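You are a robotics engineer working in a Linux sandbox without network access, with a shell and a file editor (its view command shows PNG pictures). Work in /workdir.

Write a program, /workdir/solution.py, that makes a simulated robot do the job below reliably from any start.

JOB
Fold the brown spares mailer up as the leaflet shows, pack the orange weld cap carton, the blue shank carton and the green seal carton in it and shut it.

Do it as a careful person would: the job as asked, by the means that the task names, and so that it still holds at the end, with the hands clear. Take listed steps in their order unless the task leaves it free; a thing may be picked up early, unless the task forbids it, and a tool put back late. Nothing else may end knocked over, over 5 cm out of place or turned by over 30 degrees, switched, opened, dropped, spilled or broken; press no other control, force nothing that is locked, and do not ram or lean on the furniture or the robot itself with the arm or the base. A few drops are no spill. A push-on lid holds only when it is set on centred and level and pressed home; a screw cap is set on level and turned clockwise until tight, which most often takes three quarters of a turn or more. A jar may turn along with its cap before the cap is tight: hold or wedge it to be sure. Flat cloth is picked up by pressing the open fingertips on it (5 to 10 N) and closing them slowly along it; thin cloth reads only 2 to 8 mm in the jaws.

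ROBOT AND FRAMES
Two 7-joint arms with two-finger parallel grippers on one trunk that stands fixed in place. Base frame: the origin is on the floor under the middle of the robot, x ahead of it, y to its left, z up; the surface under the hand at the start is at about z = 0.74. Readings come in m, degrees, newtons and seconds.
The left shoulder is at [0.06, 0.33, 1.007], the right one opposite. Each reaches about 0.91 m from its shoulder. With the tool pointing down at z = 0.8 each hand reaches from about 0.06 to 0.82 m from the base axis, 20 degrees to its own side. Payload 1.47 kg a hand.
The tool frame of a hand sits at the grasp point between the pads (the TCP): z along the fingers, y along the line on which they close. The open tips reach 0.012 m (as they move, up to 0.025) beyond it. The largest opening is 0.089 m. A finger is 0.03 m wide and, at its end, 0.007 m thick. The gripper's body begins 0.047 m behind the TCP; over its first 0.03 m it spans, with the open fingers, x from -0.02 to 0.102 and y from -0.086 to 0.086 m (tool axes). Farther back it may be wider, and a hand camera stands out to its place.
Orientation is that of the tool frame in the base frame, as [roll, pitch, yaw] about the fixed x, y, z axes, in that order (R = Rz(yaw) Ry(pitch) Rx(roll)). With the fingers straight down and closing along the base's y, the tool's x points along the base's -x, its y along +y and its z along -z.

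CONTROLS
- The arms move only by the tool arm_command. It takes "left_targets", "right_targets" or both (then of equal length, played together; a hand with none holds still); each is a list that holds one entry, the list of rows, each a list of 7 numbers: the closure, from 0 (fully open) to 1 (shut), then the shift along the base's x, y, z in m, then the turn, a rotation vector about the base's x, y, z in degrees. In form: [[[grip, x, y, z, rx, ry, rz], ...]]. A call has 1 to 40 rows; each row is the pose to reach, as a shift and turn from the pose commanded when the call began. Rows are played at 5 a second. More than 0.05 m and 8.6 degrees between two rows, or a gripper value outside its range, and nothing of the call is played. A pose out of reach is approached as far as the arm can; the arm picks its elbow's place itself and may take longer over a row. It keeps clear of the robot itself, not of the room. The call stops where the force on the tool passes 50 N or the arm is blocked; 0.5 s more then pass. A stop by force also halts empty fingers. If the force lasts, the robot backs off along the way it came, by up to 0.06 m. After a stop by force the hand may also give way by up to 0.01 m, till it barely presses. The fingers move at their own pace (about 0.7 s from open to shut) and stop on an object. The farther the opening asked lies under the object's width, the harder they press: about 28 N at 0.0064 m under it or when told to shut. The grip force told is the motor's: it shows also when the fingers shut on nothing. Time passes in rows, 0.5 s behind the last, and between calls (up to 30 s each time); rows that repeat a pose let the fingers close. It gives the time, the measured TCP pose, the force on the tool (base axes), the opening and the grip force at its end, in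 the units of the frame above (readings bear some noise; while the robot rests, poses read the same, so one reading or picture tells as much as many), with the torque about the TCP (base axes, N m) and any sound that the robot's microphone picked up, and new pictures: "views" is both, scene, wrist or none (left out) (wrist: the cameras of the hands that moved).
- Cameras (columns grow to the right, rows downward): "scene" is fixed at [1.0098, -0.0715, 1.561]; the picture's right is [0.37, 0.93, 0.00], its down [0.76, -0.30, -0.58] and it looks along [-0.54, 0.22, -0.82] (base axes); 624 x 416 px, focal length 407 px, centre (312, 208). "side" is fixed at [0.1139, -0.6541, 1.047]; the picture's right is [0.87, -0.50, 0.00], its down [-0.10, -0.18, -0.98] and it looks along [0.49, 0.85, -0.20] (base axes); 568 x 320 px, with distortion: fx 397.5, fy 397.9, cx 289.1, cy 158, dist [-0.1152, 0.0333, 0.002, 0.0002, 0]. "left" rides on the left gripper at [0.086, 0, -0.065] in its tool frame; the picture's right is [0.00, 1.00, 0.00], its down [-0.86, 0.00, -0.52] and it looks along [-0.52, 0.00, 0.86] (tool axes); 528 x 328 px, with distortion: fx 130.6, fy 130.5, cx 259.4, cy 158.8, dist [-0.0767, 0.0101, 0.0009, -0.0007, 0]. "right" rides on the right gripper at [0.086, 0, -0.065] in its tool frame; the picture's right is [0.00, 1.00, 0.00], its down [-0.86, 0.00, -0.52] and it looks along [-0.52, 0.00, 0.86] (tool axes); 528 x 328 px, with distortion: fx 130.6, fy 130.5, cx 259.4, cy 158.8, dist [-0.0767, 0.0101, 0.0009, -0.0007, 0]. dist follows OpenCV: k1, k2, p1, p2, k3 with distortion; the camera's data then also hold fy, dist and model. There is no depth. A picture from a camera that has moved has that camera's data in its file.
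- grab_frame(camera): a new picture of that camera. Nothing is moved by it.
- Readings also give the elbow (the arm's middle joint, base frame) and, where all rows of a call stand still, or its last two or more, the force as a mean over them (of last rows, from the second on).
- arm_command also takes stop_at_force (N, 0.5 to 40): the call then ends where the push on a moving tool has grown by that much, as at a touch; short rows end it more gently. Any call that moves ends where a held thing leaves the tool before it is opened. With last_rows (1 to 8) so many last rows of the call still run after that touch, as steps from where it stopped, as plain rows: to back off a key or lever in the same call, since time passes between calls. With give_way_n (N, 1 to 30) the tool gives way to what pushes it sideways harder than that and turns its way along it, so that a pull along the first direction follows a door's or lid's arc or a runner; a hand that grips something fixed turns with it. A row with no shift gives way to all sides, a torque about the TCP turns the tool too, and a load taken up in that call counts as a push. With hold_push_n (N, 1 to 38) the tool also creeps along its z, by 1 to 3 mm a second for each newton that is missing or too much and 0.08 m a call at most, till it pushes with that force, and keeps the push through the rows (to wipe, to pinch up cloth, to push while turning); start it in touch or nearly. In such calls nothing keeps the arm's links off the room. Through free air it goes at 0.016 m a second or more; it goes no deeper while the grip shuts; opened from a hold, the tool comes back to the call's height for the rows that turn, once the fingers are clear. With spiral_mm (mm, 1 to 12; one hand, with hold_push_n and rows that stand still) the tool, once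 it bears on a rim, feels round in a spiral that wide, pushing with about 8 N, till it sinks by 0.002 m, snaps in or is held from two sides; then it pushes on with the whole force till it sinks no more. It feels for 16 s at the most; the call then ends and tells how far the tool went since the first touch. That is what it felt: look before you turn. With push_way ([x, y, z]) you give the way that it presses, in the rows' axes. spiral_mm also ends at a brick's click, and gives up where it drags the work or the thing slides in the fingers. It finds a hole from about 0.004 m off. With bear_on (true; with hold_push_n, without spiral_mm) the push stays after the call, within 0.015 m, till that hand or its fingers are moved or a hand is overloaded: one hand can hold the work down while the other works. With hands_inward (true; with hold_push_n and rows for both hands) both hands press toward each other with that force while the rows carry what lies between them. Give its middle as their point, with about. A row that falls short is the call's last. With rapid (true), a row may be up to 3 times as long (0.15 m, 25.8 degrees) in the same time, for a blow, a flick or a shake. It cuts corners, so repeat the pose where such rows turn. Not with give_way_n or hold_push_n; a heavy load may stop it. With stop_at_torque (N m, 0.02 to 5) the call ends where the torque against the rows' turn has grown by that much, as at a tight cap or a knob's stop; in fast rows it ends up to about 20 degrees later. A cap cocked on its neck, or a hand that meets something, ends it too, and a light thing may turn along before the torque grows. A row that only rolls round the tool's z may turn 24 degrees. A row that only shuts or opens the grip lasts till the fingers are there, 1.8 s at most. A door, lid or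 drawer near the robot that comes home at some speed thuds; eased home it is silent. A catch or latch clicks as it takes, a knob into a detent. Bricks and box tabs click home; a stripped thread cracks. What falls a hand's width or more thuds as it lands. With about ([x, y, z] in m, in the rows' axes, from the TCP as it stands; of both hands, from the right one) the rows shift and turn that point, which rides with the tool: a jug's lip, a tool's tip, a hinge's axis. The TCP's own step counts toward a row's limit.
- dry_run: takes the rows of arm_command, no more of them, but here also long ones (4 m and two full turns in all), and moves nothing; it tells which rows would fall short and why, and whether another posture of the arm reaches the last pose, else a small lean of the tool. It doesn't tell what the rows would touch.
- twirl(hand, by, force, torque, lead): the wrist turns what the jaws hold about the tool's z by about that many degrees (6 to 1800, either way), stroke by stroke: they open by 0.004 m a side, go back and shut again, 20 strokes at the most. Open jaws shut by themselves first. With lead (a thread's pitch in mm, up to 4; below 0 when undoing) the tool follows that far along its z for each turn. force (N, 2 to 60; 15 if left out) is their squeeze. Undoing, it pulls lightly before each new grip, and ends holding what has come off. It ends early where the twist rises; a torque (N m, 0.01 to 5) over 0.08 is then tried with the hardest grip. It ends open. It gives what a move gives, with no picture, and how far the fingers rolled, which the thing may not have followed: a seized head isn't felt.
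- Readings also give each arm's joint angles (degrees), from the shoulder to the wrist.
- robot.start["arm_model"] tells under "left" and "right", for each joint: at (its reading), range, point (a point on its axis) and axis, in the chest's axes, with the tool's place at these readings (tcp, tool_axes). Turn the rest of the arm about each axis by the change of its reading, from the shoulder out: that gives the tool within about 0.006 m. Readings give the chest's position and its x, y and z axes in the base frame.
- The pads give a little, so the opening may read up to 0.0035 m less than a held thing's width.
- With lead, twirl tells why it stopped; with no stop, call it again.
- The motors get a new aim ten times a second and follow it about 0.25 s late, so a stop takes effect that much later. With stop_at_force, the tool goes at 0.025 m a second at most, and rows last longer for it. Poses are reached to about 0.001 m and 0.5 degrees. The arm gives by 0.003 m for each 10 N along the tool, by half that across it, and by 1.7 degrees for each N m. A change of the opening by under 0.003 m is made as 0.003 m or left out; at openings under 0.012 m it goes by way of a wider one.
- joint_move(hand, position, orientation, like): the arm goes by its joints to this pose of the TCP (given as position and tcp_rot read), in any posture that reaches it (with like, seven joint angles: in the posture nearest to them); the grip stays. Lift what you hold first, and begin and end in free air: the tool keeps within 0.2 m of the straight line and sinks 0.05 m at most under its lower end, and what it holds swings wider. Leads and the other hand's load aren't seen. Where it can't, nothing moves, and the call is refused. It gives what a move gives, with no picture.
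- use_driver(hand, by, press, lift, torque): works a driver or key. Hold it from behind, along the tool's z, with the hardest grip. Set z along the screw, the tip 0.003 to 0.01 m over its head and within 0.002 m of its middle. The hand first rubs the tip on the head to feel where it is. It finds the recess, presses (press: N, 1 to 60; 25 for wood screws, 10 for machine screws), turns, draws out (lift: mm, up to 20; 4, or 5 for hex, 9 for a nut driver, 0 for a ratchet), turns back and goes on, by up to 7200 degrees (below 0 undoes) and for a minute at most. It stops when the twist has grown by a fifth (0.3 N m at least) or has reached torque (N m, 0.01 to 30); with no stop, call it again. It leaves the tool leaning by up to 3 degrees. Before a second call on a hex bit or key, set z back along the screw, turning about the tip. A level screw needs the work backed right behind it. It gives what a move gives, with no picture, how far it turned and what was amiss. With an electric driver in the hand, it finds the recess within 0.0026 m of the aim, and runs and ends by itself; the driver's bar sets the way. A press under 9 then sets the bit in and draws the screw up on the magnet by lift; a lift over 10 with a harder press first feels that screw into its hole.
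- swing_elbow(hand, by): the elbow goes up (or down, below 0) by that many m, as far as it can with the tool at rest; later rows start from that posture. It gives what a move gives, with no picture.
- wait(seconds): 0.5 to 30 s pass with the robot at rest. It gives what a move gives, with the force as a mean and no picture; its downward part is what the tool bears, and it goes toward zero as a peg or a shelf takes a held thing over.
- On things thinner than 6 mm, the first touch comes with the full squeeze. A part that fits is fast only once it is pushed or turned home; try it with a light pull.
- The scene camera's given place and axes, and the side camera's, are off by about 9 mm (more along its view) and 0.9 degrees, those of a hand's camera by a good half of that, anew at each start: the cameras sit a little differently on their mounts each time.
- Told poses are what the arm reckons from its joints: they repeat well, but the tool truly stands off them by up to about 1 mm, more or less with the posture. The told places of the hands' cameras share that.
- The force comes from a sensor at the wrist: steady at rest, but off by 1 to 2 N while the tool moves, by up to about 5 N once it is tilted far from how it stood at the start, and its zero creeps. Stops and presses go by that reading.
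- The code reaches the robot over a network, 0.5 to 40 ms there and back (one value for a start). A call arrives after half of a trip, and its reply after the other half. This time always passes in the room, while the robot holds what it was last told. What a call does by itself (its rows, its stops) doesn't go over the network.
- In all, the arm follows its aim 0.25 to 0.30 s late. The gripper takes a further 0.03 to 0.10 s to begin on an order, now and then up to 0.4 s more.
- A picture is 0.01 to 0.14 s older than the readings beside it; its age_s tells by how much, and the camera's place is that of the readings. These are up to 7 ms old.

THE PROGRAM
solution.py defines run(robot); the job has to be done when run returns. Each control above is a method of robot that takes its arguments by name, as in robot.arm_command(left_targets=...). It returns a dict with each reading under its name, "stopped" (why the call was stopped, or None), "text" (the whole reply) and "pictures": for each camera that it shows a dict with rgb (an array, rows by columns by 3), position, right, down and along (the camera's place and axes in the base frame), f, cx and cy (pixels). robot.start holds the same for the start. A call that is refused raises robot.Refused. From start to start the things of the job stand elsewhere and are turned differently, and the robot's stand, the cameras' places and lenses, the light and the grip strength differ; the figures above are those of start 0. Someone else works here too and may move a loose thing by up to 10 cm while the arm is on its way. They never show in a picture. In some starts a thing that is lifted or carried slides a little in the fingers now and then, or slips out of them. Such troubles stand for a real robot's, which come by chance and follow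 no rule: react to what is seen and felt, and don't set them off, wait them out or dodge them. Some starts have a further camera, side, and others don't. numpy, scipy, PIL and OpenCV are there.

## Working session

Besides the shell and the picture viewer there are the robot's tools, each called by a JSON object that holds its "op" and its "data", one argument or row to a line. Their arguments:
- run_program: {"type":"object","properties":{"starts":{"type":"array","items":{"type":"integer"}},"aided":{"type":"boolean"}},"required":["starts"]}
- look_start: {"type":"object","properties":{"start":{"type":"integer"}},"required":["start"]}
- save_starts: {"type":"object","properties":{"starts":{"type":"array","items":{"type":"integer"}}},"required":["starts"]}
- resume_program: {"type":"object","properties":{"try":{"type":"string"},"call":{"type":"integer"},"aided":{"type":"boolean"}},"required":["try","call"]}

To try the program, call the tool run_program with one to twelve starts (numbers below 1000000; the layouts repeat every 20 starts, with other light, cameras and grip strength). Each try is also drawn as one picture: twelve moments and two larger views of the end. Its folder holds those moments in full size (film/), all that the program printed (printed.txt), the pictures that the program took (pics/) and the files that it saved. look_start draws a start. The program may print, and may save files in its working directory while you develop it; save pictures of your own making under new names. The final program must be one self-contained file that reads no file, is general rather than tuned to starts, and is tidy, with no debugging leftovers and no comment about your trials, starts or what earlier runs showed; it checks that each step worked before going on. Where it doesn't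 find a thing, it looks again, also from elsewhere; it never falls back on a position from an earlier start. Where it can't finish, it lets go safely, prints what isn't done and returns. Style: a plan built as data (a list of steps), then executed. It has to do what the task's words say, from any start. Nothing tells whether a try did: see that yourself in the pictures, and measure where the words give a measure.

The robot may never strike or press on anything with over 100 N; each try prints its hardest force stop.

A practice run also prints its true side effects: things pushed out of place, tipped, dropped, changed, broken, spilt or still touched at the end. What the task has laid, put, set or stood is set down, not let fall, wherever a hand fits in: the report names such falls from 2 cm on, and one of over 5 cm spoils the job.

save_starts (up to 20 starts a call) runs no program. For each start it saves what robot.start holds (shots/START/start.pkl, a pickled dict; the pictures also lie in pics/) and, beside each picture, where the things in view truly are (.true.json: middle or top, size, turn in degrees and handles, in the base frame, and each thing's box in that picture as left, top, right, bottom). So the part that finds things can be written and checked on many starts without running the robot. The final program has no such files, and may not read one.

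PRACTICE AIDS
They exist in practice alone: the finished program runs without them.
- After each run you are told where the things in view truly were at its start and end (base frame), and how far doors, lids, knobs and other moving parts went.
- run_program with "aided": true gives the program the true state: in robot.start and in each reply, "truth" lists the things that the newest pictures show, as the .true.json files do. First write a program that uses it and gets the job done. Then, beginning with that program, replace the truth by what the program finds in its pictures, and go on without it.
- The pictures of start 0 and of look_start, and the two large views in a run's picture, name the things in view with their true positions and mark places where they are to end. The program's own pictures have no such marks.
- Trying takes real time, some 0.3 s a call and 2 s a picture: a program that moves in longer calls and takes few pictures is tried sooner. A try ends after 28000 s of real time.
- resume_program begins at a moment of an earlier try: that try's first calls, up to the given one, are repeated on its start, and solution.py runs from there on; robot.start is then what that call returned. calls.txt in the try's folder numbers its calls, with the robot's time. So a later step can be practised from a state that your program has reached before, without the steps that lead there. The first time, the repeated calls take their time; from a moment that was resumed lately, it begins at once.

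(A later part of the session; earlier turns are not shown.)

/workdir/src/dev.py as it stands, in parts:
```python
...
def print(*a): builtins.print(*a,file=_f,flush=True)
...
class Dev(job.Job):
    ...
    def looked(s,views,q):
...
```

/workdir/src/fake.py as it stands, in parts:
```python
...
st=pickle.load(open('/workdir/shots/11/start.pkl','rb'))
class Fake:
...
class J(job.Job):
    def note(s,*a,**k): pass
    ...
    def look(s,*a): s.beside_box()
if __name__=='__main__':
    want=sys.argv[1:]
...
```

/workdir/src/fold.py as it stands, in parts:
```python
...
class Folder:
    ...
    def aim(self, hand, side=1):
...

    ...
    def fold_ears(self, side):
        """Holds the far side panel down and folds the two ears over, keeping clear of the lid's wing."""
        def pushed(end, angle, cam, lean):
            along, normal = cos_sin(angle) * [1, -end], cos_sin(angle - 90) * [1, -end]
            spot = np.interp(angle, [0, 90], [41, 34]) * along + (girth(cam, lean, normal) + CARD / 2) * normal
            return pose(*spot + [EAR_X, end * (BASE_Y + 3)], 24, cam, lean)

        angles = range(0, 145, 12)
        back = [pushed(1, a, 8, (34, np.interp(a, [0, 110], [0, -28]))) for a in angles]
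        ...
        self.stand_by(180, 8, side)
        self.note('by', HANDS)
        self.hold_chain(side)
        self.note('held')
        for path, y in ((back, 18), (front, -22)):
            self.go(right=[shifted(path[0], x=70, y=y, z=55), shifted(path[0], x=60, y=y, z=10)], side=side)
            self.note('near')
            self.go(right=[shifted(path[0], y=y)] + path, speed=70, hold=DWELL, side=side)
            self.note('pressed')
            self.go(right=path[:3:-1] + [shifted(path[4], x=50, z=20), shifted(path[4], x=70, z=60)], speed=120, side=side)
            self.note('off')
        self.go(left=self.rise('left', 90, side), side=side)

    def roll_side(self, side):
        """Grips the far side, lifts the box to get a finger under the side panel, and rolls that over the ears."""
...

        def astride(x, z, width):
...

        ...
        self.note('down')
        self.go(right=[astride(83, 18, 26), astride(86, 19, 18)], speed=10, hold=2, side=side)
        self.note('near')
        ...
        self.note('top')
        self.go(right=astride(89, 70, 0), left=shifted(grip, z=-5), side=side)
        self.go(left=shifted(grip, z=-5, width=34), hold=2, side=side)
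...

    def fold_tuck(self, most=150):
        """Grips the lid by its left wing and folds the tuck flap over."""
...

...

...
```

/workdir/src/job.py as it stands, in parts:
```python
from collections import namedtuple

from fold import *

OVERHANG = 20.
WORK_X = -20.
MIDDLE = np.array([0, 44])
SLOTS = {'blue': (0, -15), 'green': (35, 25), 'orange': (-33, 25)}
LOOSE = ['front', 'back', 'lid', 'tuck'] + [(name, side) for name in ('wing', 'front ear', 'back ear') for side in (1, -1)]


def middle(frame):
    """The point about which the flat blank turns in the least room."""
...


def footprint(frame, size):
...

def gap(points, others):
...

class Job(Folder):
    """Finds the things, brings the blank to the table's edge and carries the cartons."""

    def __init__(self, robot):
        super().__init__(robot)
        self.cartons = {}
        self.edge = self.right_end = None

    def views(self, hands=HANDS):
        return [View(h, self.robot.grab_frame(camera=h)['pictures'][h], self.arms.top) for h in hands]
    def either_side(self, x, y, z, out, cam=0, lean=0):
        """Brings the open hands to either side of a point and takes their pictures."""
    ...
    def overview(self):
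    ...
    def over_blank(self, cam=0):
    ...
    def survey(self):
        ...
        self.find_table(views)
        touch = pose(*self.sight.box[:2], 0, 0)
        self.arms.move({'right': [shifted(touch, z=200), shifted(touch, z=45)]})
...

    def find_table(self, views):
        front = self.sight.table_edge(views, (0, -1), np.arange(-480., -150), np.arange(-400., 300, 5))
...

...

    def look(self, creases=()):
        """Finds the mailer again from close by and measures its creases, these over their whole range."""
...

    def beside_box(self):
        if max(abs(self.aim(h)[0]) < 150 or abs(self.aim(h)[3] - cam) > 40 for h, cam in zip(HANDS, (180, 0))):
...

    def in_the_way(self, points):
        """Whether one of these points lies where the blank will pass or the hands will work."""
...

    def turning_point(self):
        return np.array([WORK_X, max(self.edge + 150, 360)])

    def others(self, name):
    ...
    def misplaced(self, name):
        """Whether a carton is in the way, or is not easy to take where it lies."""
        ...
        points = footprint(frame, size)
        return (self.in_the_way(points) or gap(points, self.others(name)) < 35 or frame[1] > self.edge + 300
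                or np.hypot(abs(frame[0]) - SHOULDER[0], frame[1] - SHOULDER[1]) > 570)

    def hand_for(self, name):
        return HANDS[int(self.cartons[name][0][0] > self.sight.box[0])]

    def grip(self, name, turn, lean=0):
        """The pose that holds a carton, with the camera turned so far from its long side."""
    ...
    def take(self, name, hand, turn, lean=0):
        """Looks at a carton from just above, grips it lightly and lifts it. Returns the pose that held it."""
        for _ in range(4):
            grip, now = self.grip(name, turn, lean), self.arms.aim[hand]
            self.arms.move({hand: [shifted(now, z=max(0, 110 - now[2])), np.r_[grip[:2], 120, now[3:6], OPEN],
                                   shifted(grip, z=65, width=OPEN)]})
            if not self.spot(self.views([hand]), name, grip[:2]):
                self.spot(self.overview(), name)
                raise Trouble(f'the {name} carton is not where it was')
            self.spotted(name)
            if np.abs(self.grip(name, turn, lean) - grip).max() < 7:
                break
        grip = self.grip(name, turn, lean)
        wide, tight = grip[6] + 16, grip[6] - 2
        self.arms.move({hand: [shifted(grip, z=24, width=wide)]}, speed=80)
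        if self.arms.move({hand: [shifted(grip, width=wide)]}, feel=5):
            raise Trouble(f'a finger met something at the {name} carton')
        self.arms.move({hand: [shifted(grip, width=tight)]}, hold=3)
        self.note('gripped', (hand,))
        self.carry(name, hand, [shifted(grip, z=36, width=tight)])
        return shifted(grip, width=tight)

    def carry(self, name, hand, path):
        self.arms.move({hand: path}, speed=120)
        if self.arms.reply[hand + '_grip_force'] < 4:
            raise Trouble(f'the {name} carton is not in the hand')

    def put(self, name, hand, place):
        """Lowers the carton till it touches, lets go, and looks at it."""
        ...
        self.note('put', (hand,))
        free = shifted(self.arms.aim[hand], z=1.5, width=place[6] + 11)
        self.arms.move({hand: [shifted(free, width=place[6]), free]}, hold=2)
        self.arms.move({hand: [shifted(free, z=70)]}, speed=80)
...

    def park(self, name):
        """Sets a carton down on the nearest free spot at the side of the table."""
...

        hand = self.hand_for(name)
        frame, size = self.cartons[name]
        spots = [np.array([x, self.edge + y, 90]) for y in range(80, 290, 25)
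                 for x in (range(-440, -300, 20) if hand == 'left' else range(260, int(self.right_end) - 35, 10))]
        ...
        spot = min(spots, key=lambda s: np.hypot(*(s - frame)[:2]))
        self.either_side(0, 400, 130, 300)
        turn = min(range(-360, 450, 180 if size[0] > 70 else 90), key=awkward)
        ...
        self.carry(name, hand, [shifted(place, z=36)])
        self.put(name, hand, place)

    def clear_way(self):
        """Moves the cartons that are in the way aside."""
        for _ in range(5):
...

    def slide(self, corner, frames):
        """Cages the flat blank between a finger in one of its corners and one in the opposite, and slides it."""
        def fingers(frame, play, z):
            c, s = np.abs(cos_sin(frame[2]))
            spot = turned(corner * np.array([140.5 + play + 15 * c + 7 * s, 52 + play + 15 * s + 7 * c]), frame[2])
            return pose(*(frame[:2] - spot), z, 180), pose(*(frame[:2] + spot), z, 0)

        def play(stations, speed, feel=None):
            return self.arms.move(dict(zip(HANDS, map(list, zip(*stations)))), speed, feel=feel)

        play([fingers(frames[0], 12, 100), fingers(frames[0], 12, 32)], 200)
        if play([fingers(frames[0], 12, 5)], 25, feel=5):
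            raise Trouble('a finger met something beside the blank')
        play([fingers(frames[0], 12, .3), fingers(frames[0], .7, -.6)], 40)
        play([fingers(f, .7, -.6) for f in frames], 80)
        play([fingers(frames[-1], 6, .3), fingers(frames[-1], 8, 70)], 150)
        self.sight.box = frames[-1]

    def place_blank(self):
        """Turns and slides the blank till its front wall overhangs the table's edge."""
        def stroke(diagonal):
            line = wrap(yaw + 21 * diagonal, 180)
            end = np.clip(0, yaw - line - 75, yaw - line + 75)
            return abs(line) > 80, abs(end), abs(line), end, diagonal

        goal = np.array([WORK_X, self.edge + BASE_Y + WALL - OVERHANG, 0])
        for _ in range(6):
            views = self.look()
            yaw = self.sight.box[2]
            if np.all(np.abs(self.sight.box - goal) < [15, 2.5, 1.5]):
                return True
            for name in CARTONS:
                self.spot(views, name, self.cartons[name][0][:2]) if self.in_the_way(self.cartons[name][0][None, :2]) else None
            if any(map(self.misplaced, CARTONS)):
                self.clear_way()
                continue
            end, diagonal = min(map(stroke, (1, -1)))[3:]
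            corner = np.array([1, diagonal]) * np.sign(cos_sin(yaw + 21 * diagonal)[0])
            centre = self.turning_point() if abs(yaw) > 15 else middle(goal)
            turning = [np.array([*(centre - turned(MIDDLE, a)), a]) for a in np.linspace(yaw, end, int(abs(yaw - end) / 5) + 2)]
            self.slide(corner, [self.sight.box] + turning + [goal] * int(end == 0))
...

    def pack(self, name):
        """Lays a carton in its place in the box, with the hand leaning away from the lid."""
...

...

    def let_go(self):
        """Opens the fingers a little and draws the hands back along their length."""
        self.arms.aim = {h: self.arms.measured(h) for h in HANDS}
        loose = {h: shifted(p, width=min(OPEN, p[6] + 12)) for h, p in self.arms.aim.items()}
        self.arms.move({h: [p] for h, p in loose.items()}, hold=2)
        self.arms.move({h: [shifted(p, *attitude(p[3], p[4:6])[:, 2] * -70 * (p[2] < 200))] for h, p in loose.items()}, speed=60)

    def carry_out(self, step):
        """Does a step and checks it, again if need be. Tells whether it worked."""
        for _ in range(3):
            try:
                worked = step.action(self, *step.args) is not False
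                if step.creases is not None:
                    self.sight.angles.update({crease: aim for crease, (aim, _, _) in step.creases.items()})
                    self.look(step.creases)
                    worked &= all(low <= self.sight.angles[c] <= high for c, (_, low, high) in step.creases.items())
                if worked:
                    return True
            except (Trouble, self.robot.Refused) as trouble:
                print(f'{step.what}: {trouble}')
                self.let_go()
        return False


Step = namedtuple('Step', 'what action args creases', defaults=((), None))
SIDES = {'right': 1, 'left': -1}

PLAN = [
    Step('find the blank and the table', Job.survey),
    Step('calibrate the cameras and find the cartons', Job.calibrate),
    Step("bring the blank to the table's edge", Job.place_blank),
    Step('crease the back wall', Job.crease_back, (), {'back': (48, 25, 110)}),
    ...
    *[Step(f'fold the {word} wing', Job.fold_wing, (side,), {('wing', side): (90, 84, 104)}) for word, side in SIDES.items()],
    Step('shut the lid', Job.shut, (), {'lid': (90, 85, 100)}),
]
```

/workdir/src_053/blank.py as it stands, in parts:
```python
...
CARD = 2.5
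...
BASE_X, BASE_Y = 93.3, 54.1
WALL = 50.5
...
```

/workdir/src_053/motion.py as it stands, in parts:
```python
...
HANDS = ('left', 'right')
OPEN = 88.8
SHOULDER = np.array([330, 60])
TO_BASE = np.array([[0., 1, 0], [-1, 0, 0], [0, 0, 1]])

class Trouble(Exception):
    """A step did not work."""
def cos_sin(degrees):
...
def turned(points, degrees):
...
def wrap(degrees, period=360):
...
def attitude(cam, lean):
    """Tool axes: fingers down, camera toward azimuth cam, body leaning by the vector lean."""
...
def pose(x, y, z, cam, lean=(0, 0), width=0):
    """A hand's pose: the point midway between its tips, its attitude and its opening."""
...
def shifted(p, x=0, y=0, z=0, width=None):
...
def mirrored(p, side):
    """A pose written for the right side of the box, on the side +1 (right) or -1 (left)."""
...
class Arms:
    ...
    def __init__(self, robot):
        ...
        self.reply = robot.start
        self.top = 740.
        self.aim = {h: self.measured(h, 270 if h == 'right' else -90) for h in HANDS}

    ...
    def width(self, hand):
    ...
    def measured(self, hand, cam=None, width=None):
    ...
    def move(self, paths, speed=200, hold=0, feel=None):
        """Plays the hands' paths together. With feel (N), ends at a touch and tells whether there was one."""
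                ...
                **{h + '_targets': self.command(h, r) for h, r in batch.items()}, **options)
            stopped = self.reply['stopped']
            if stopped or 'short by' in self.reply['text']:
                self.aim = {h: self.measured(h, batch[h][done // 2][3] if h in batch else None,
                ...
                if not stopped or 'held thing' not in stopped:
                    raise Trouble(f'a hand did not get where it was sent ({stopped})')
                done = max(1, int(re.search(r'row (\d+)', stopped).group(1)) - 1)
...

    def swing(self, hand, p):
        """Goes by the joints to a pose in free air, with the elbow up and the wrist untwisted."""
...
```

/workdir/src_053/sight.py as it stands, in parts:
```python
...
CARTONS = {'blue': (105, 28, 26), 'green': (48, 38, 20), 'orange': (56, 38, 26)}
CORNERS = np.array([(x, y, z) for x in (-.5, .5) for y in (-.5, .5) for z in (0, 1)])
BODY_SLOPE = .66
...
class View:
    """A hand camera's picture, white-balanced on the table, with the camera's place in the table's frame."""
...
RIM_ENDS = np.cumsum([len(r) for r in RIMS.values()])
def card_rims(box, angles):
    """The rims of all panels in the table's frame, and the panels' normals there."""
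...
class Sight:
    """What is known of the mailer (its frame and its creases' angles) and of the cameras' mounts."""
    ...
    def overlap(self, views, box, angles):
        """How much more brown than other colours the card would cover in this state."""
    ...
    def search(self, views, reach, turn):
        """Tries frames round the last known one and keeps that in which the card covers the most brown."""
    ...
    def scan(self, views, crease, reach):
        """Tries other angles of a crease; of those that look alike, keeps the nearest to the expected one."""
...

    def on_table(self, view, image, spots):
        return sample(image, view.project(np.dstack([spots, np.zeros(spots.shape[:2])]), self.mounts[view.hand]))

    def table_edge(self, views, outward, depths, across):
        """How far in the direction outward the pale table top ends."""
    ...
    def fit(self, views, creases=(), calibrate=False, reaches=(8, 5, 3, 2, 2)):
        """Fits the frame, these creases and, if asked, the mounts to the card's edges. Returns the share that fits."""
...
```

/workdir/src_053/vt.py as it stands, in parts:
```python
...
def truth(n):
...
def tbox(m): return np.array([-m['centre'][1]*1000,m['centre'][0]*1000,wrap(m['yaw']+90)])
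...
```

```bash
cd /workdir/src; python3 - <<'E'
s=open('fold.py').read()
# ears
s=s.replace("""        self.note('by', HANDS)
""","").replace("""        self.note('held')
        for path, y in ((back, 18), (front, -22)):""","""        for path, y in ((back, 34), (front, -38)):""")
s=s.replace("""            self.note('near')
            self.go(right=[shifted(path[0], y=y)] + path""","""            self.go(right=[shifted(path[0], y=y)] + path""").replace("""            self.note('off')
""","")
# roll
a=s.index("        self.go(right=[astride(83, 18, 26)"); b=s.index("        self.go(right=astride(89, 70, 0), left=")
s=s[:a]+"""        for _ in range(4):
            self.go(right=astride(83, 13, 26), speed=20, side=side)
            self.go(right=[astride(89, 19, 14), astride(89.3, 19.6, 0), astride(90, 24, 0)], speed=5, hold=2, side=side)
            self.note('shut')
            if self.arms.width(HANDS[side > 0]) < 11.5:
                break
        else:
            raise Trouble('the inner wall does not come upright')
        self.go(right=astride(90, 22, 36), hold=3, side=side)
        self.go(right=[astride(90, 66, 36), astride(89, 66, 0)], speed=80, hold=2, side=side)
        clicks = self.arms.clicks
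        for z in (42, 38, 35):
            if self.arms.clicks < clicks + 2:
                self.go(right=astride(89, z, 0), speed=20, hold=3, side=side)
                self.note('top')
"""+s[b:]
for lab in ('pinched','pressed','under','upright','over','down'):
    a=s.index('def roll_side'); b=s.index('def fold_tuck')
    s=s[:a]+s[a:b].replace(f"        self.note('{lab}')\n","")+s[b:]
open('fold.py','w').write(s)

s=open('motion.py').read()
s=s.replace("""        self.top = 740.
""","""        self.top = TABLE_TOP
        self.clicks = 0
""").replace("OPEN = 88.8\n","OPEN = 88.8\nTABLE_TOP = 740.\n")
s=s.replace("""            stopped = self.reply['stopped']
""","""            self.clicks += str(self.reply.get('heard')).count('click')
            stopped = self.reply['stopped']
""")
s=s.replace("""raise Trouble(f'a hand did not get where it was sent ({stopped})')""","""raise Trouble(stopped or 'a pose is out of reach')""")
open('motion.py','w').write(s)

s=open('job.py').read()
a=s.index("        touch = pose(*self.sight.box"); b=s.index("    def find_table")
s=s[:a]+"""        panels = [p.mean(0) for p in np.split(card_rims(self.sight.box, {})[0], RIM_ENDS[:-1]) if len(p) > 55]
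        touch = pose(*min(panels, key=lambda p: np.hypot(p[0], p[1] - 350))[:2], 0, 0)
        self.arms.move({'right': [shifted(touch, z=140), shifted(touch, z=45)]})
        view, = self.views(['right'])
        on_card = self.sight.on_table(view, view.brown, np.array([[touch[:2]]])).item() > .5
        felt = self.arms.move({'right': [shifted(touch, z=-30)]}, speed=15, feel=4)
        top = self.arms.top + self.arms.aim['right'][2] - CARD * on_card
        if not felt or abs(top - TABLE_TOP) > 15:
            raise Trouble('the table is not felt where it should be')
        self.arms.top = top
        self.arms.aim = {h: self.arms.measured(h) for h in HANDS}

"""+s[b:]
a=s.index("    def look(self"); b=s.index("    def beside_box")
s=s[:a]+'''    def look(self, expected=None):
        """Finds the mailer again from close by and measures its creases, of which some are expected at new angles."""
        before, expected = self.sight.angles, expected or {}
        for attempt in range(4):
            box, self.sight.angles = self.sight.box, {**before, **expected}
            if attempt == 2:
                self.sight.search(self.overview(), 200, 45 if self.sight.angles else 180)
            views = self.beside_box() if self.sight.angles else self.over_blank()
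            share = self.sight.measure(views, before, expected)
            self.looked(views, share)
            if share > .7 and np.hypot(*(self.sight.box - box)[:2]) < 20:
                return views
        raise Trouble('the mailer is not to be seen')

'''+s[b:]
a=s.index("    def in_the_way"); b=s.index("    def turning_point")
s=s[:a]+'''    def room(self, points):
        """How far these points lie outside of where the blank will pass and the hands will work."""
        outline = card_rims(self.sight.box, {})[0][::3, :2]
        way = np.linspace(0, self.turning_point() - middle(self.sight.box), 8)
        return min(gap(points, np.vstack(outline + way[:, None])) - 35, np.abs(points[:, 0] - WORK_X).min() - 270)

'''+s[b:]
a=s.index("        return (self.in_the_way(points)"); b=s.index("    def hand_for")
s=s[:a]+'''        return gap(frame[None, :2], self.parking) > 12 and (
            self.room(points) < 0 or gap(points, self.others(name)) < 35 or frame[1] > self.edge + 300
            or np.hypot(abs(frame[0]) - SHOULDER[0], frame[1] - SHOULDER[1]) > 570)

'''+s[b:]
s=s.replace("""        self.cartons = {}
""","""        self.cartons = {}
        self.parking = np.zeros((0, 2))
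        self.carrier = None
""")
s=s.replace("grip[6] + 16, grip[6] - 2","grip[6] + 16, grip[6] - 3")
s=s.replace("""        self.note('gripped', (hand,))
""","""        self.note('gripped', (hand,))
        self.carrier = hand
""")
s=s.replace("""        if self.arms.reply[hand + '_grip_force'] < 4:
""","""        if self.arms.reply[hand + '_grip_force'] < 2:
            self.carrier = None
""")
s=s.replace("""        free = shifted(self.arms.aim[hand], z=1.5, width=place[6] + 11)
""","""        self.carrier = None
        free = shifted(self.arms.aim[hand], z=1.5, width=place[6] + 12)
""")
a=s.index("        hand = self.hand_for(name)\n        frame, size = self.cartons[name]\n        spots"); b=s.index("        self.either_side(0, 400, 130, 300)")
s=s[:a]+'''        def crowded(spot):
            points = footprint(spot, size)
            return max(0, 12 - self.room(points), 55 - gap(points, self.others(name)))

        hand = self.hand_for(name)
        frame, size = self.cartons[name]
        spots = [np.array([x, y, 90]) for y in np.arange(self.edge + 70, min(self.edge + 290, 590), 25)
                 for x in (range(-460, -300, 20) if hand == 'left' else range(260, int(self.right_end) - 30, 10))]
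        spot = min(spots, key=lambda s: 100 * crowded(s) + np.hypot(*(s - frame)[:2]))
        if crowded(spot) > 35:
            raise Trouble(f'there is no room for the {name} carton')
'''+s[b:]
s=s.replace("""        self.put(name, hand, place)

    def clear_way""","""        self.put(name, hand, place)
        self.parking = np.vstack([self.parking, spot[:2]])

    def clear_way""")
a=s.index("    def clear_way"); b=s.index("    def pack(self")
s=s[:a]+'''    def slide(self, corner, frames):
        """Cages the flat blank between a finger in one of its corners and one in the opposite, and slides it."""
        def go(stations, speed, feel=None):
            return self.arms.move(dict(zip(HANDS, zip(*[cage(corner, *s) for s in stations]))), speed, feel=feel)

        first, last = frames[0], frames[-1]
        go([(first, 12, 100), (first, 12, 32)], 200)
        if go([(first, 12, 5)], 25, feel=5):
            raise Trouble('a finger met something beside the blank')
        go([(first, 10, -2.2), (first, 1.2, -2.2)], 20)
        go([(frame, 1.2, -2.2) for frame in frames], 50)
        go([(last, 6, 1), (last, 8, 70)], 100)
        self.sight.box = last

    def stroke(self, diagonal, goal):
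        """The way toward the goal with the fingers on one diagonal of the blank: its drawbacks, corner and frames."""
        def on_table(frame):
            return max(0, self.edge + 18 - min(p[1] for p in cage(corner, frame, 1.2, 0)))

        box = self.sight.box
        line = wrap(box[2] + 21 * diagonal, 180)
        end = np.clip(0, box[2] - line - 75, box[2] - line + 75)
        corner = np.array([1, diagonal]) * np.sign(cos_sin(box[2] + 21 * diagonal)[0])
        centre = self.turning_point() if abs(box[2]) > 15 else middle(goal)
        frames = [np.array([*(centre - turned(MIDDLE, a)), a]) for a in np.linspace(box[2], end, int(abs(box[2] - end) / 5) + 2)]
        frames = [box] + [f + [0, on_table(f), 0] for f in frames] + [goal] * int(end == 0)
        return (on_table(box) > 0 or abs(line) > 85, abs(end), -diagonal * box[2]), corner, frames

    def place_blank(self):
        """Moves cartons aside, then turns and slides the blank till its front wall overhangs the table's edge."""
        goal = np.array([WORK_X, self.edge + BASE_Y + WALL - OVERHANG, 0])
        for _ in range(9):
            views = self.look()
            if np.all(np.abs(self.sight.box - goal) < [15, 2.5, 2]):
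                return True
            for name, (frame, _) in self.cartons.items():
                if self.misplaced(name):
                    self.spot(views, name, frame[:2])
            in_the_way = [name for name in CARTONS if self.misplaced(name)]
            if in_the_way:
                self.park(in_the_way[0])
            else:
                self.slide(*min((self.stroke(diagonal, goal) for diagonal in (1, -1)), key=lambda s: s[0])[1:])
        return False

'''+s[b:]
s=s.replace('''class Job(Folder):''','''def cage(corner, frame, play, z):
    """The two hands' poses in opposite inner corners of the flat blank."""
    c, s = np.abs(cos_sin(frame[2]))
    spot = turned(corner * np.array([140.5 + play + 15 * c + 7 * s, 52 + play + 15 * s + 7 * c]), frame[2])
    return pose(*(frame[:2] - spot), z, 180), pose(*(frame[:2] + spot), z, 0)


class Job(Folder):''')
a=s.index("    def let_go"); b=s.index("Step = namedtuple")
s=s[:a]+'''    def let_go(self):
        """Sets down what is carried, opens the fingers a little and draws the hands back along their length."""
        self.arms.aim = {h: self.arms.measured(h, width=p[6] if h == self.carrier else None) for h, p in self.arms.aim.items()}
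        with suppress(Trouble, self.robot.Refused):
            if self.carrier:
                p = self.arms.aim[self.carrier]
                self.arms.move({self.carrier: [shifted(p, z=5 - p[2])]}, feel=3)
            self.arms.move({h: [shifted(p, width=min(OPEN, p[6] + 12 * (p[6] > 2)))] for h, p in self.arms.aim.items()}, hold=2)
        self.carrier = None
        with suppress(Trouble, self.robot.Refused):
            self.arms.move({h: [shifted(p, *attitude(p[3], p[4:6])[:, 2] * -70 * (p[2] < 200))]
                            for h, p in self.arms.aim.items()}, speed=60)

    def carry_out(self, step):
        """Does a step and checks it, again if need be. Tells whether it worked."""
        for _ in range(3):
            worked = False
            try:
                worked = step.action(self, *step.args) is not False
            except (Trouble, self.robot.Refused) as trouble:
                print(f'{step.what}: {trouble}')
                self.let_go()
            if step.creases is not None:
                self.look({crease: aim for crease, (aim, _, _) in step.creases.items()})
                worked &= all(low <= self.sight.angles[c] <= high for c, (_, low, high) in step.creases.items())
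            if worked:
                return True
        return False


'''+s[b:]
s=s.replace("from collections import namedtuple\n","from collections import namedtuple\nfrom contextlib import suppress\n")
s=s.replace("LOOSE = ['front', 'back', 'lid', 'tuck'] + [(name, side) for name in ('wing', 'front ear', 'back ear') for side in (1, -1)]\n","")
s=s.replace("{'lid': (90, 85, 100)}","{'lid': (90, 85, 130)}")
open('job.py','w').write(s)

s=open('sight.py').read()
s=s.replace("CORNERS = np","LOOSE = ['front', 'back', 'lid', 'tuck'] + [(name, side) for name in ('wing', 'front ear', 'back ear') for side in (1, -1)]\nCORNERS = np",1)
s=s.replace('''    def on_table(self''','''    def measure(self, views, before, expected):
        """Finds the frame and the creases' angles, of which some may have changed. Returns the share that fits."""
        guesses = [{**before, **{c: before.get(c, 0) + part * (a - before.get(c, 0)) for c, a in expected.items()}}
                   for part in (1, .5, 0)]
        loose = LOOSE if guesses[0] else []
        for reach, turn in ((0, 0), (120, 36)):
            self.angles = guesses[0]
            self.search(views, reach, turn)
            for _ in range(2):
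                self.angles = dict(max(guesses, key=lambda g: self.overlap(views, self.box, g) + 30 * (g is guesses[0])))
                for crease in [*expected, *loose]:
                    self.scan(views, crease, 132 if crease in expected else 32)
                share = self.fit(views, loose)
            if share > .7:
                break
        return share

    def on_table(self''')
open('sight.py','w').write(s)

s=open('fake.py').read()
a=s.index("if __name__")
s=s[:a]+'''    def put(s,name,hand,place):
        super().put(name,hand,place); s.cartons[name]=(np.array([*place[:2],90.]),s.cartons[name][1]); s.log.append(f'{name}>{np.int32(place[:2])}')
    def slide(s,corner,frames):
        super().slide(corner,frames); s.log.append(f'slide{np.int32(corner)}>{frames[-1][2]:.0f} ymax{max(card_rims(f,{})[0][:,1].max() for f in frames[1:])-s.edge:.0f}')
    log=[]
from sight import *
EDGES={0:337,6:337,9:337,10:337,19:337,1:387,5:387,16:387,17:387,2:237,3:237,7:237,12:237,15:237,4:287,11:287,13:287,14:287,18:287,8:187}
def place(n):
    import vt
    T=vt.truth(n); st=pickle.load(open(f'/workdir/shots/{n}/start.pkl','rb'))
    f=Fake(); j=J(f); j.edge=EDGES[n]; j.sight.box=vt.tbox(T['brown spares mailer']); j.log=[]
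    j.right_end=Sight().table_edge([View(h,st['pictures'][h],740) for h in HANDS],(1,0),np.arange(250.,700),j.edge+np.arange(10.,350,5)) or 500
    for h,sd in zip(HANDS,(-1,1)): j.arms.swing(h,mirrored(pose(270,400,260,0),sd))
    for k,nm in (('blue','blue shank carton'),('green','green seal carton'),('orange','orange weld cap carton')):
        b=vt.tbox(T[nm]); j.cartons[k]=(b,np.array(CARTONS[k]))
    j.look=lambda *a: j.over_blank()
    try: ok=j.place_blank()
    except Trouble as e: ok=e
    n1=len(j.log); j.sight.box=np.array([-20,max(400,j.edge+99),0])
    for k in CARTONS: j.pack(k)
    print(n,round(j.right_end),ok,*j.log[:n1],'BAD %d'%len(f.bad) if f.bad else '',f.bad[:1] or '')
if sys.argv[1:2]==['place']:
    for n in range(20): place(n)
    sys.exit()
'''+s[a:]
open('fake.py','w').write(s)
E
python3 fake.py place 2>&1 | cut -c1-250
```

```text
0 381 True blue>[280 582] green>[-400  482] orange>[-460  582] slide[ 1 -1]>0 ymax368  
1 367 True blue>[280 482] green>[-340  582] orange>[-440  582] slide[-1 -1]>84 ymax379 slide[ 1 -1]>0 ymax368 BAD 4 [('left', 42, 0, [24, 79, 0, 23, 0, 77, 114], [723.0, 33.0, 765.0])]
2 382 True orange>[-340  482] slide[ 1 -1]>0 ymax386  
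3 473 True blue>[360 307] green>[-340  457] slide[-1 -1]>84 ymax379 slide[ 1 -1]>0 ymax368  
4 420 True blue>[280 382] slide[-1  1]>-84 ymax379 slide[1 1]>0 ymax368  
5 496 True green>[-340  457] slide[-1  1]>-84 ymax379 slide[1 1]>0 ymax368 BAD 6 [('right', 17, 39, [27, 77, 0, 28, 0, 75, 117], [712.0, 5.0, 762.0])]
6 469 True green>[-340  582] orange>[-340  407] slide[-1 -1]>84 ymax379 slide[ 1 -1]>0 ymax368  
7 429 True orange>[-340  432] slide[ 1 -1]>0 ymax368  
8 421 True blue>[280 332] slide[ 1 -1]>0 ymax391  
9 390 True blue>[280 582] green>[-340  457] slide[ 1 -1]>0 ymax368  
10 439 True blue>[290 557] green>[-440  582] orange>[-340  507] slide[-1 -1]>84 ymax379 slide[ 1 -1]>0 ymax368  
11 468 True green>[-360  557] slide[ 1 -1]>0 ymax364  
12 381 True blue>[280 332] green>[-340  382] slide[ 1 -1]>0 ymax358  
13 381 True blue>[280 357] slide[-1 -1]>84 ymax379 slide[ 1 -1]>0 ymax368  
14 478 True green>[-340  407] orange>[-360  557] slide[1 1]>0 ymax368  
15 444 True blue>[280 332] green>[-340  457] orange>[-440  507] slide[-1 -1]>84 ymax379 slide[ 1 -1]>0 ymax368  
16 483 True green>[-340  532] orange>[-440  582] slide[ 1 -1]>0 ymax402  
17 420 True orange>[-420  582] slide[-1 -1]>84 ymax379 slide[ 1 -1]>0 ymax368 BAD 4 [('left', 18, 0, [24, 79, 0, 23, 0, 77, 114], [723.0, 33.0, 765.0])]
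18 383 True blue>[280 557] green>[-340  482] orange>[-340  357] slide[ 1 -1]>0 ymax404  
19 379 True blue>[280 507] slide[1 1]>0 ymax409 BAD 110 [('right', 14, 4, [26, 76, 0, 14, 1, 88, 116], [753.0, 15.0, 868.0])]
```

```bash
cd /workdir && ls && wc -l src/*.py
```

```text
D
L
X
geo.py
mont.py
pics
rect.py
runs
shots
solution.py
src
src_049
src_053
start0
top.py
v
   49 src/blank.py
   66 src/clear.py
   77 src/dev.py
   10 src/ex.py
   82 src/fake.py
  279 src/fold.py
  349 src/job.py
  145 src/lab.py
  172 src/motion.py
    8 src/ov.py
  242 src/sight.py
   11 src/t1.py
   26 src/vt.py
 1516 total
```

```bash
cd /workdir && cat src/motion.py src/blank.py
```

```text
import re

import cv2
import numpy as np
from scipy.spatial.transform import Rotation

HANDS = ('left', 'right')
OPEN = 88.8
TABLE_TOP = 740.
SHOULDER = np.array([330, 60])
TO_BASE = np.array([[0., 1, 0], [-1, 0, 0], [0, 0, 1]])


class Trouble(Exception):
    """A step did not work."""


def cos_sin(degrees):
    return np.array([np.cos(np.radians(degrees)), np.sin(np.radians(degrees))])


def turned(points, degrees):
    c, s = cos_sin(degrees)
    return np.asarray(points, float) @ np.array([[c, s], [-s, c]])


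def wrap(degrees, period=360):
    return (degrees + period / 2) % period - period / 2


def attitude(cam, lean):
    """Tool axes: fingers down, camera toward azimuth cam, body leaning by the vector lean."""
    tilt = Rotation.from_rotvec([-lean[1], lean[0], 0], degrees=True)
    return (tilt * Rotation.from_euler('z', cam, degrees=True)).as_matrix() * [1, -1, -1]


def tip_reach(width):
    """How far the finger tips stand beyond the TCP at this opening."""
    return np.sqrt(55 ** 2 - (width / 2 - 9) ** 2) - 29.9


def pose(x, y, z, cam, lean=(0, 0), width=0):
    """A hand's pose: the point midway between its tips, its attitude and its opening."""
    return np.array([x, y, z, cam, *lean, width], float)


def standing(x, y, z, cam, lean=(0, 0), width=0):
    """The pose whose lowest tip corner is at height z."""
    up = np.abs(attitude(cam, lean)[2])
    return pose(x, y, z + 15 * up[0] + (width / 2 + 7) * up[1], cam, lean, width)


def shifted(p, x=0, y=0, z=0, width=None):
    q = p + [x, y, z, 0, 0, 0, 0]
    q[6] = p[6] if width is None else width
    return q


def mirrored(p, side):
    """A pose written for the right side of the box, on the side +1 (right) or -1 (left)."""
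    return p if side > 0 else p * [-1, 1, 1, -1, -1, 1, 1] + [0, 0, 0, 180, 0, 0, 0]


def placed(p, frame):
    """A pose given in a frame (x, y, yaw), in the table's frame."""
    return np.array([*(turned(p[:2], frame[2]) + frame[:2]), p[2], p[3] + frame[2],
                     *turned(p[4:6], frame[2]), p[6]])


def inverse(frame):
    return np.array([*-turned(frame[:2], -frame[2]), -frame[2]])


def bearing_and_roll(hand, p):
    """The angles of the arm's first and last joint with the elbow up and the hand upright at p."""
    side = 1 if hand == 'right' else -1
    bearing = np.degrees(np.arctan2(SHOULDER[0] - side * p[0], p[1] - SHOULDER[1]))
    return bearing, bearing + (90 - p[3]) * side


class Arms:
    """Moves the hands through poses in the table's frame: mm, x to the right, y ahead, z from the top."""

    def __init__(self, robot):
        self.robot = robot
        self.reply = robot.start
        self.top = TABLE_TOP
        self.clicks = 0
        self.aim = {h: self.measured(h, 270 if h == 'right' else -90) for h in HANDS}

    def tcp(self, p):
        axes = TO_BASE @ attitude(p[3], p[4:6])
        return (TO_BASE @ p[:3] + [0, 0, self.top] - axes[:, 2] * tip_reach(p[6])) / 1000, axes

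    def width(self, hand):
        return self.reply[hand + '_grip_width'] * 1000

    def force(self, hand):
        return TO_BASE.T @ self.reply.get(hand + '_mean force', self.reply[hand + '_ft_force'])

    def measured(self, hand, cam=None, width=None):
        cam = self.aim[hand][3] if cam is None else cam
        width = self.width(hand) if width is None else width
        axes = TO_BASE.T @ Rotation.from_euler('xyz', self.reply[hand + '_tcp_rot'], degrees=True).as_matrix()
        tip = TO_BASE.T @ self.reply[hand + '_position'] * 1000 + axes[:, 2] * tip_reach(width)
        out = np.hypot(*axes[:2, 2])
        lean = -axes[:2, 2] * np.degrees(np.arctan2(out, -axes[2, 2])) / max(out, 1e-9)
        flat = attitude(0, lean).T @ axes[:, 0]
        return pose(*tip - [0, 0, self.top], cam + wrap(np.degrees(np.arctan2(-flat[1], flat[0])) - cam), lean, width)

    def take_stock(self):
        """In free air: where a hand is not at the pose that it was sent to, goes on from where it is."""
        for hand in HANDS:
            seen = self.measured(hand, width=self.aim[hand][6])
            if np.abs(seen - self.aim[hand]).max() > 2.5:
                self.aim[hand] = seen

    def rows(self, paths, speed, hold):
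        count = max(map(len, paths.values()))
        paths = {h: np.array([self.aim[h], *p, *[p[-1]] * (count - len(p))]) for h, p in paths.items()}
        rows = {h: [] for h in paths}
        for i in range(count):
            steps = [p[i + 1] - p[i] for p in paths.values()]
            n = max(max(np.linalg.norm(d[:3]) * 5 / speed, (abs(d[3]) + np.hypot(*d[4:6])) / 8) for d in steps)
            for h, p in paths.items():
                rows[h] += list(np.linspace(p[i], p[i + 1], max(1, int(np.ceil(n))) + 1)[1:])
        return {h: r + r[-1:] * hold for h, r in rows.items()}

    def command(self, hand, rows):
        start, start_axes = self.tcp(self.aim[hand])
        out = []
        for p in rows:
            point, axes = self.tcp(p)
            turn = Rotation.from_matrix(axes @ start_axes.T).as_rotvec(degrees=True)
            out.append([float(np.clip(1 - p[6] / OPEN, 0, 1)), *(point - start).tolist(), *turn.tolist()])
        return [out]

    def move(self, paths, speed=200, hold=0, feel=None):
        """Plays the hands' paths together. With feel (N), ends at a touch and tells whether there was one."""
        rows = self.rows(paths, speed, hold)
        resting = {h: self.aim[h] for h in HANDS if h not in rows}
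        options = {} if feel is None else {'stop_at_force': feel}
        while True:
            batch = {h: r[:40] for h, r in rows.items()}
            done = len(next(iter(batch.values())))
            self.reply = self.robot.arm_command(
                **{h + '_targets': self.command(h, r) for h, r in batch.items()}, **options)
            self.clicks += str(self.reply.get('heard')).count('click')
            stopped = self.reply['stopped']
            if stopped or 'short by' in self.reply['text']:
                self.aim = {h: self.measured(h, batch[h][done // 2][3] if h in batch else None,
                                             self.aim[h][6] if feel or h not in batch else None) for h in HANDS}
                if stopped and feel:
                    return True
                if not stopped or 'held thing' not in stopped:
                    raise Trouble(stopped or 'a pose is out of reach')
                done = max(1, int(re.search(r'row (\d+)', stopped).group(1)) - 1)
                rows.update({h: [p] * len(next(iter(rows.values()))) for h, p in resting.items()})
            else:
                self.aim.update({h: r[-1] for h, r in batch.items()})
            rows = {h: r[done:] for h, r in rows.items()}
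            if not next(iter(rows.values())):
                return False

    def swing(self, hand, p):
        """Goes by the joints to a pose in free air, with the elbow up and the wrist untwisted."""
        bearing, roll = bearing_and_roll(hand, p)
        point, axes = self.tcp(shifted(p, width=self.aim[hand][6]))
        self.reply = self.robot.joint_move(
            hand=hand, position=point.tolist(), like=[float(bearing), 0, 0, 115, 0, 70, float(wrap(roll))],
            orientation=Rotation.from_matrix(axes).as_euler('xyz', degrees=True).tolist())
        self.aim[hand] = shifted(p, width=self.aim[hand][6])
from motion import *

CARD = 2.5
HINGE_Z = 1.4
BASE_X, BASE_Y = 93.3, 54.1
WALL = 50.5
EAR_X = 90.
LID_Y, TUCK_Y = 105.1, 209.7
WING_X = 82.


def make_panels():
    """The flat blank in its own frame (mm; y toward the lid): for each panel its parent, crease and outline."""
    def strip(half, y0, y1):
        return [(-half, y0), (half, y0), (half, y1), (-half, y1)]

    panels = {
        'base': (None, (0, 0), (1, 0), strip(BASE_X, -BASE_Y, BASE_Y)),
        'front': ('base', (0, -BASE_Y), (0, -1), strip(EAR_X, -BASE_Y - WALL, -BASE_Y)),
        'back': ('base', (0, BASE_Y), (0, 1), strip(EAR_X, BASE_Y, LID_Y)),
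        'lid': ('back', (0, LID_Y), (0, 1), strip(WING_X, LID_Y, TUCK_Y)),
        'tuck': ('lid', (0, TUCK_Y), (0, 1), [(-79, TUCK_Y), (79, TUCK_Y), (79, 234), (73, 248), (59, 254),
                                              (-59, 254), (-73, 248), (-79, 234)]),
    }
    ear = np.array([(90, 56.5), (140.5, 56.5), (140.5, 85), (115, 101.5), (90, 103)])
    for side in (1, -1):
        for name, parent, outline in (
                ('front ear', 'front', ear * [1, -1]), ('back ear', 'back', ear),
                ('wing', 'lid', [(WING_X, 108), (96, 113), (108, 127), (124, 152), (124, 188), (WING_X, 202)]),
                ('outer', 'base', [(BASE_X, -54), (144.4, -54), (144.4, 54), (BASE_X, 54)]),
                ('top', ('outer', side), [(144.4, -51), (151.2, -51), (151.2, 51), (144.4, 51)]),
                ('inner', ('top', side), [(151.2, -51), (200, -48), (200, 48), (151.2, 51)])):
            outline = np.multiply(outline, [side, 1])
            panels[name, side] = parent, outline[0], (side, 0), outline
    return panels


PANELS = make_panels()


def panel_places(angles):
    """Each panel's turn and shift from its flat place, for the given angles of the creases."""
    places = {None: (np.eye(3), np.zeros(3))}
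    for name, (parent, crease, out, _) in PANELS.items():
        axes, shift = places[parent]
        fold = cv2.Rodrigues(np.radians(angles.get(name, 0.)) * np.array([out[1], -out[0], 0.]))[0]
        pivot = np.array([*crease, HINGE_Z])
        places[name] = axes @ fold, shift + axes @ (pivot - fold @ pivot)
    return places
```

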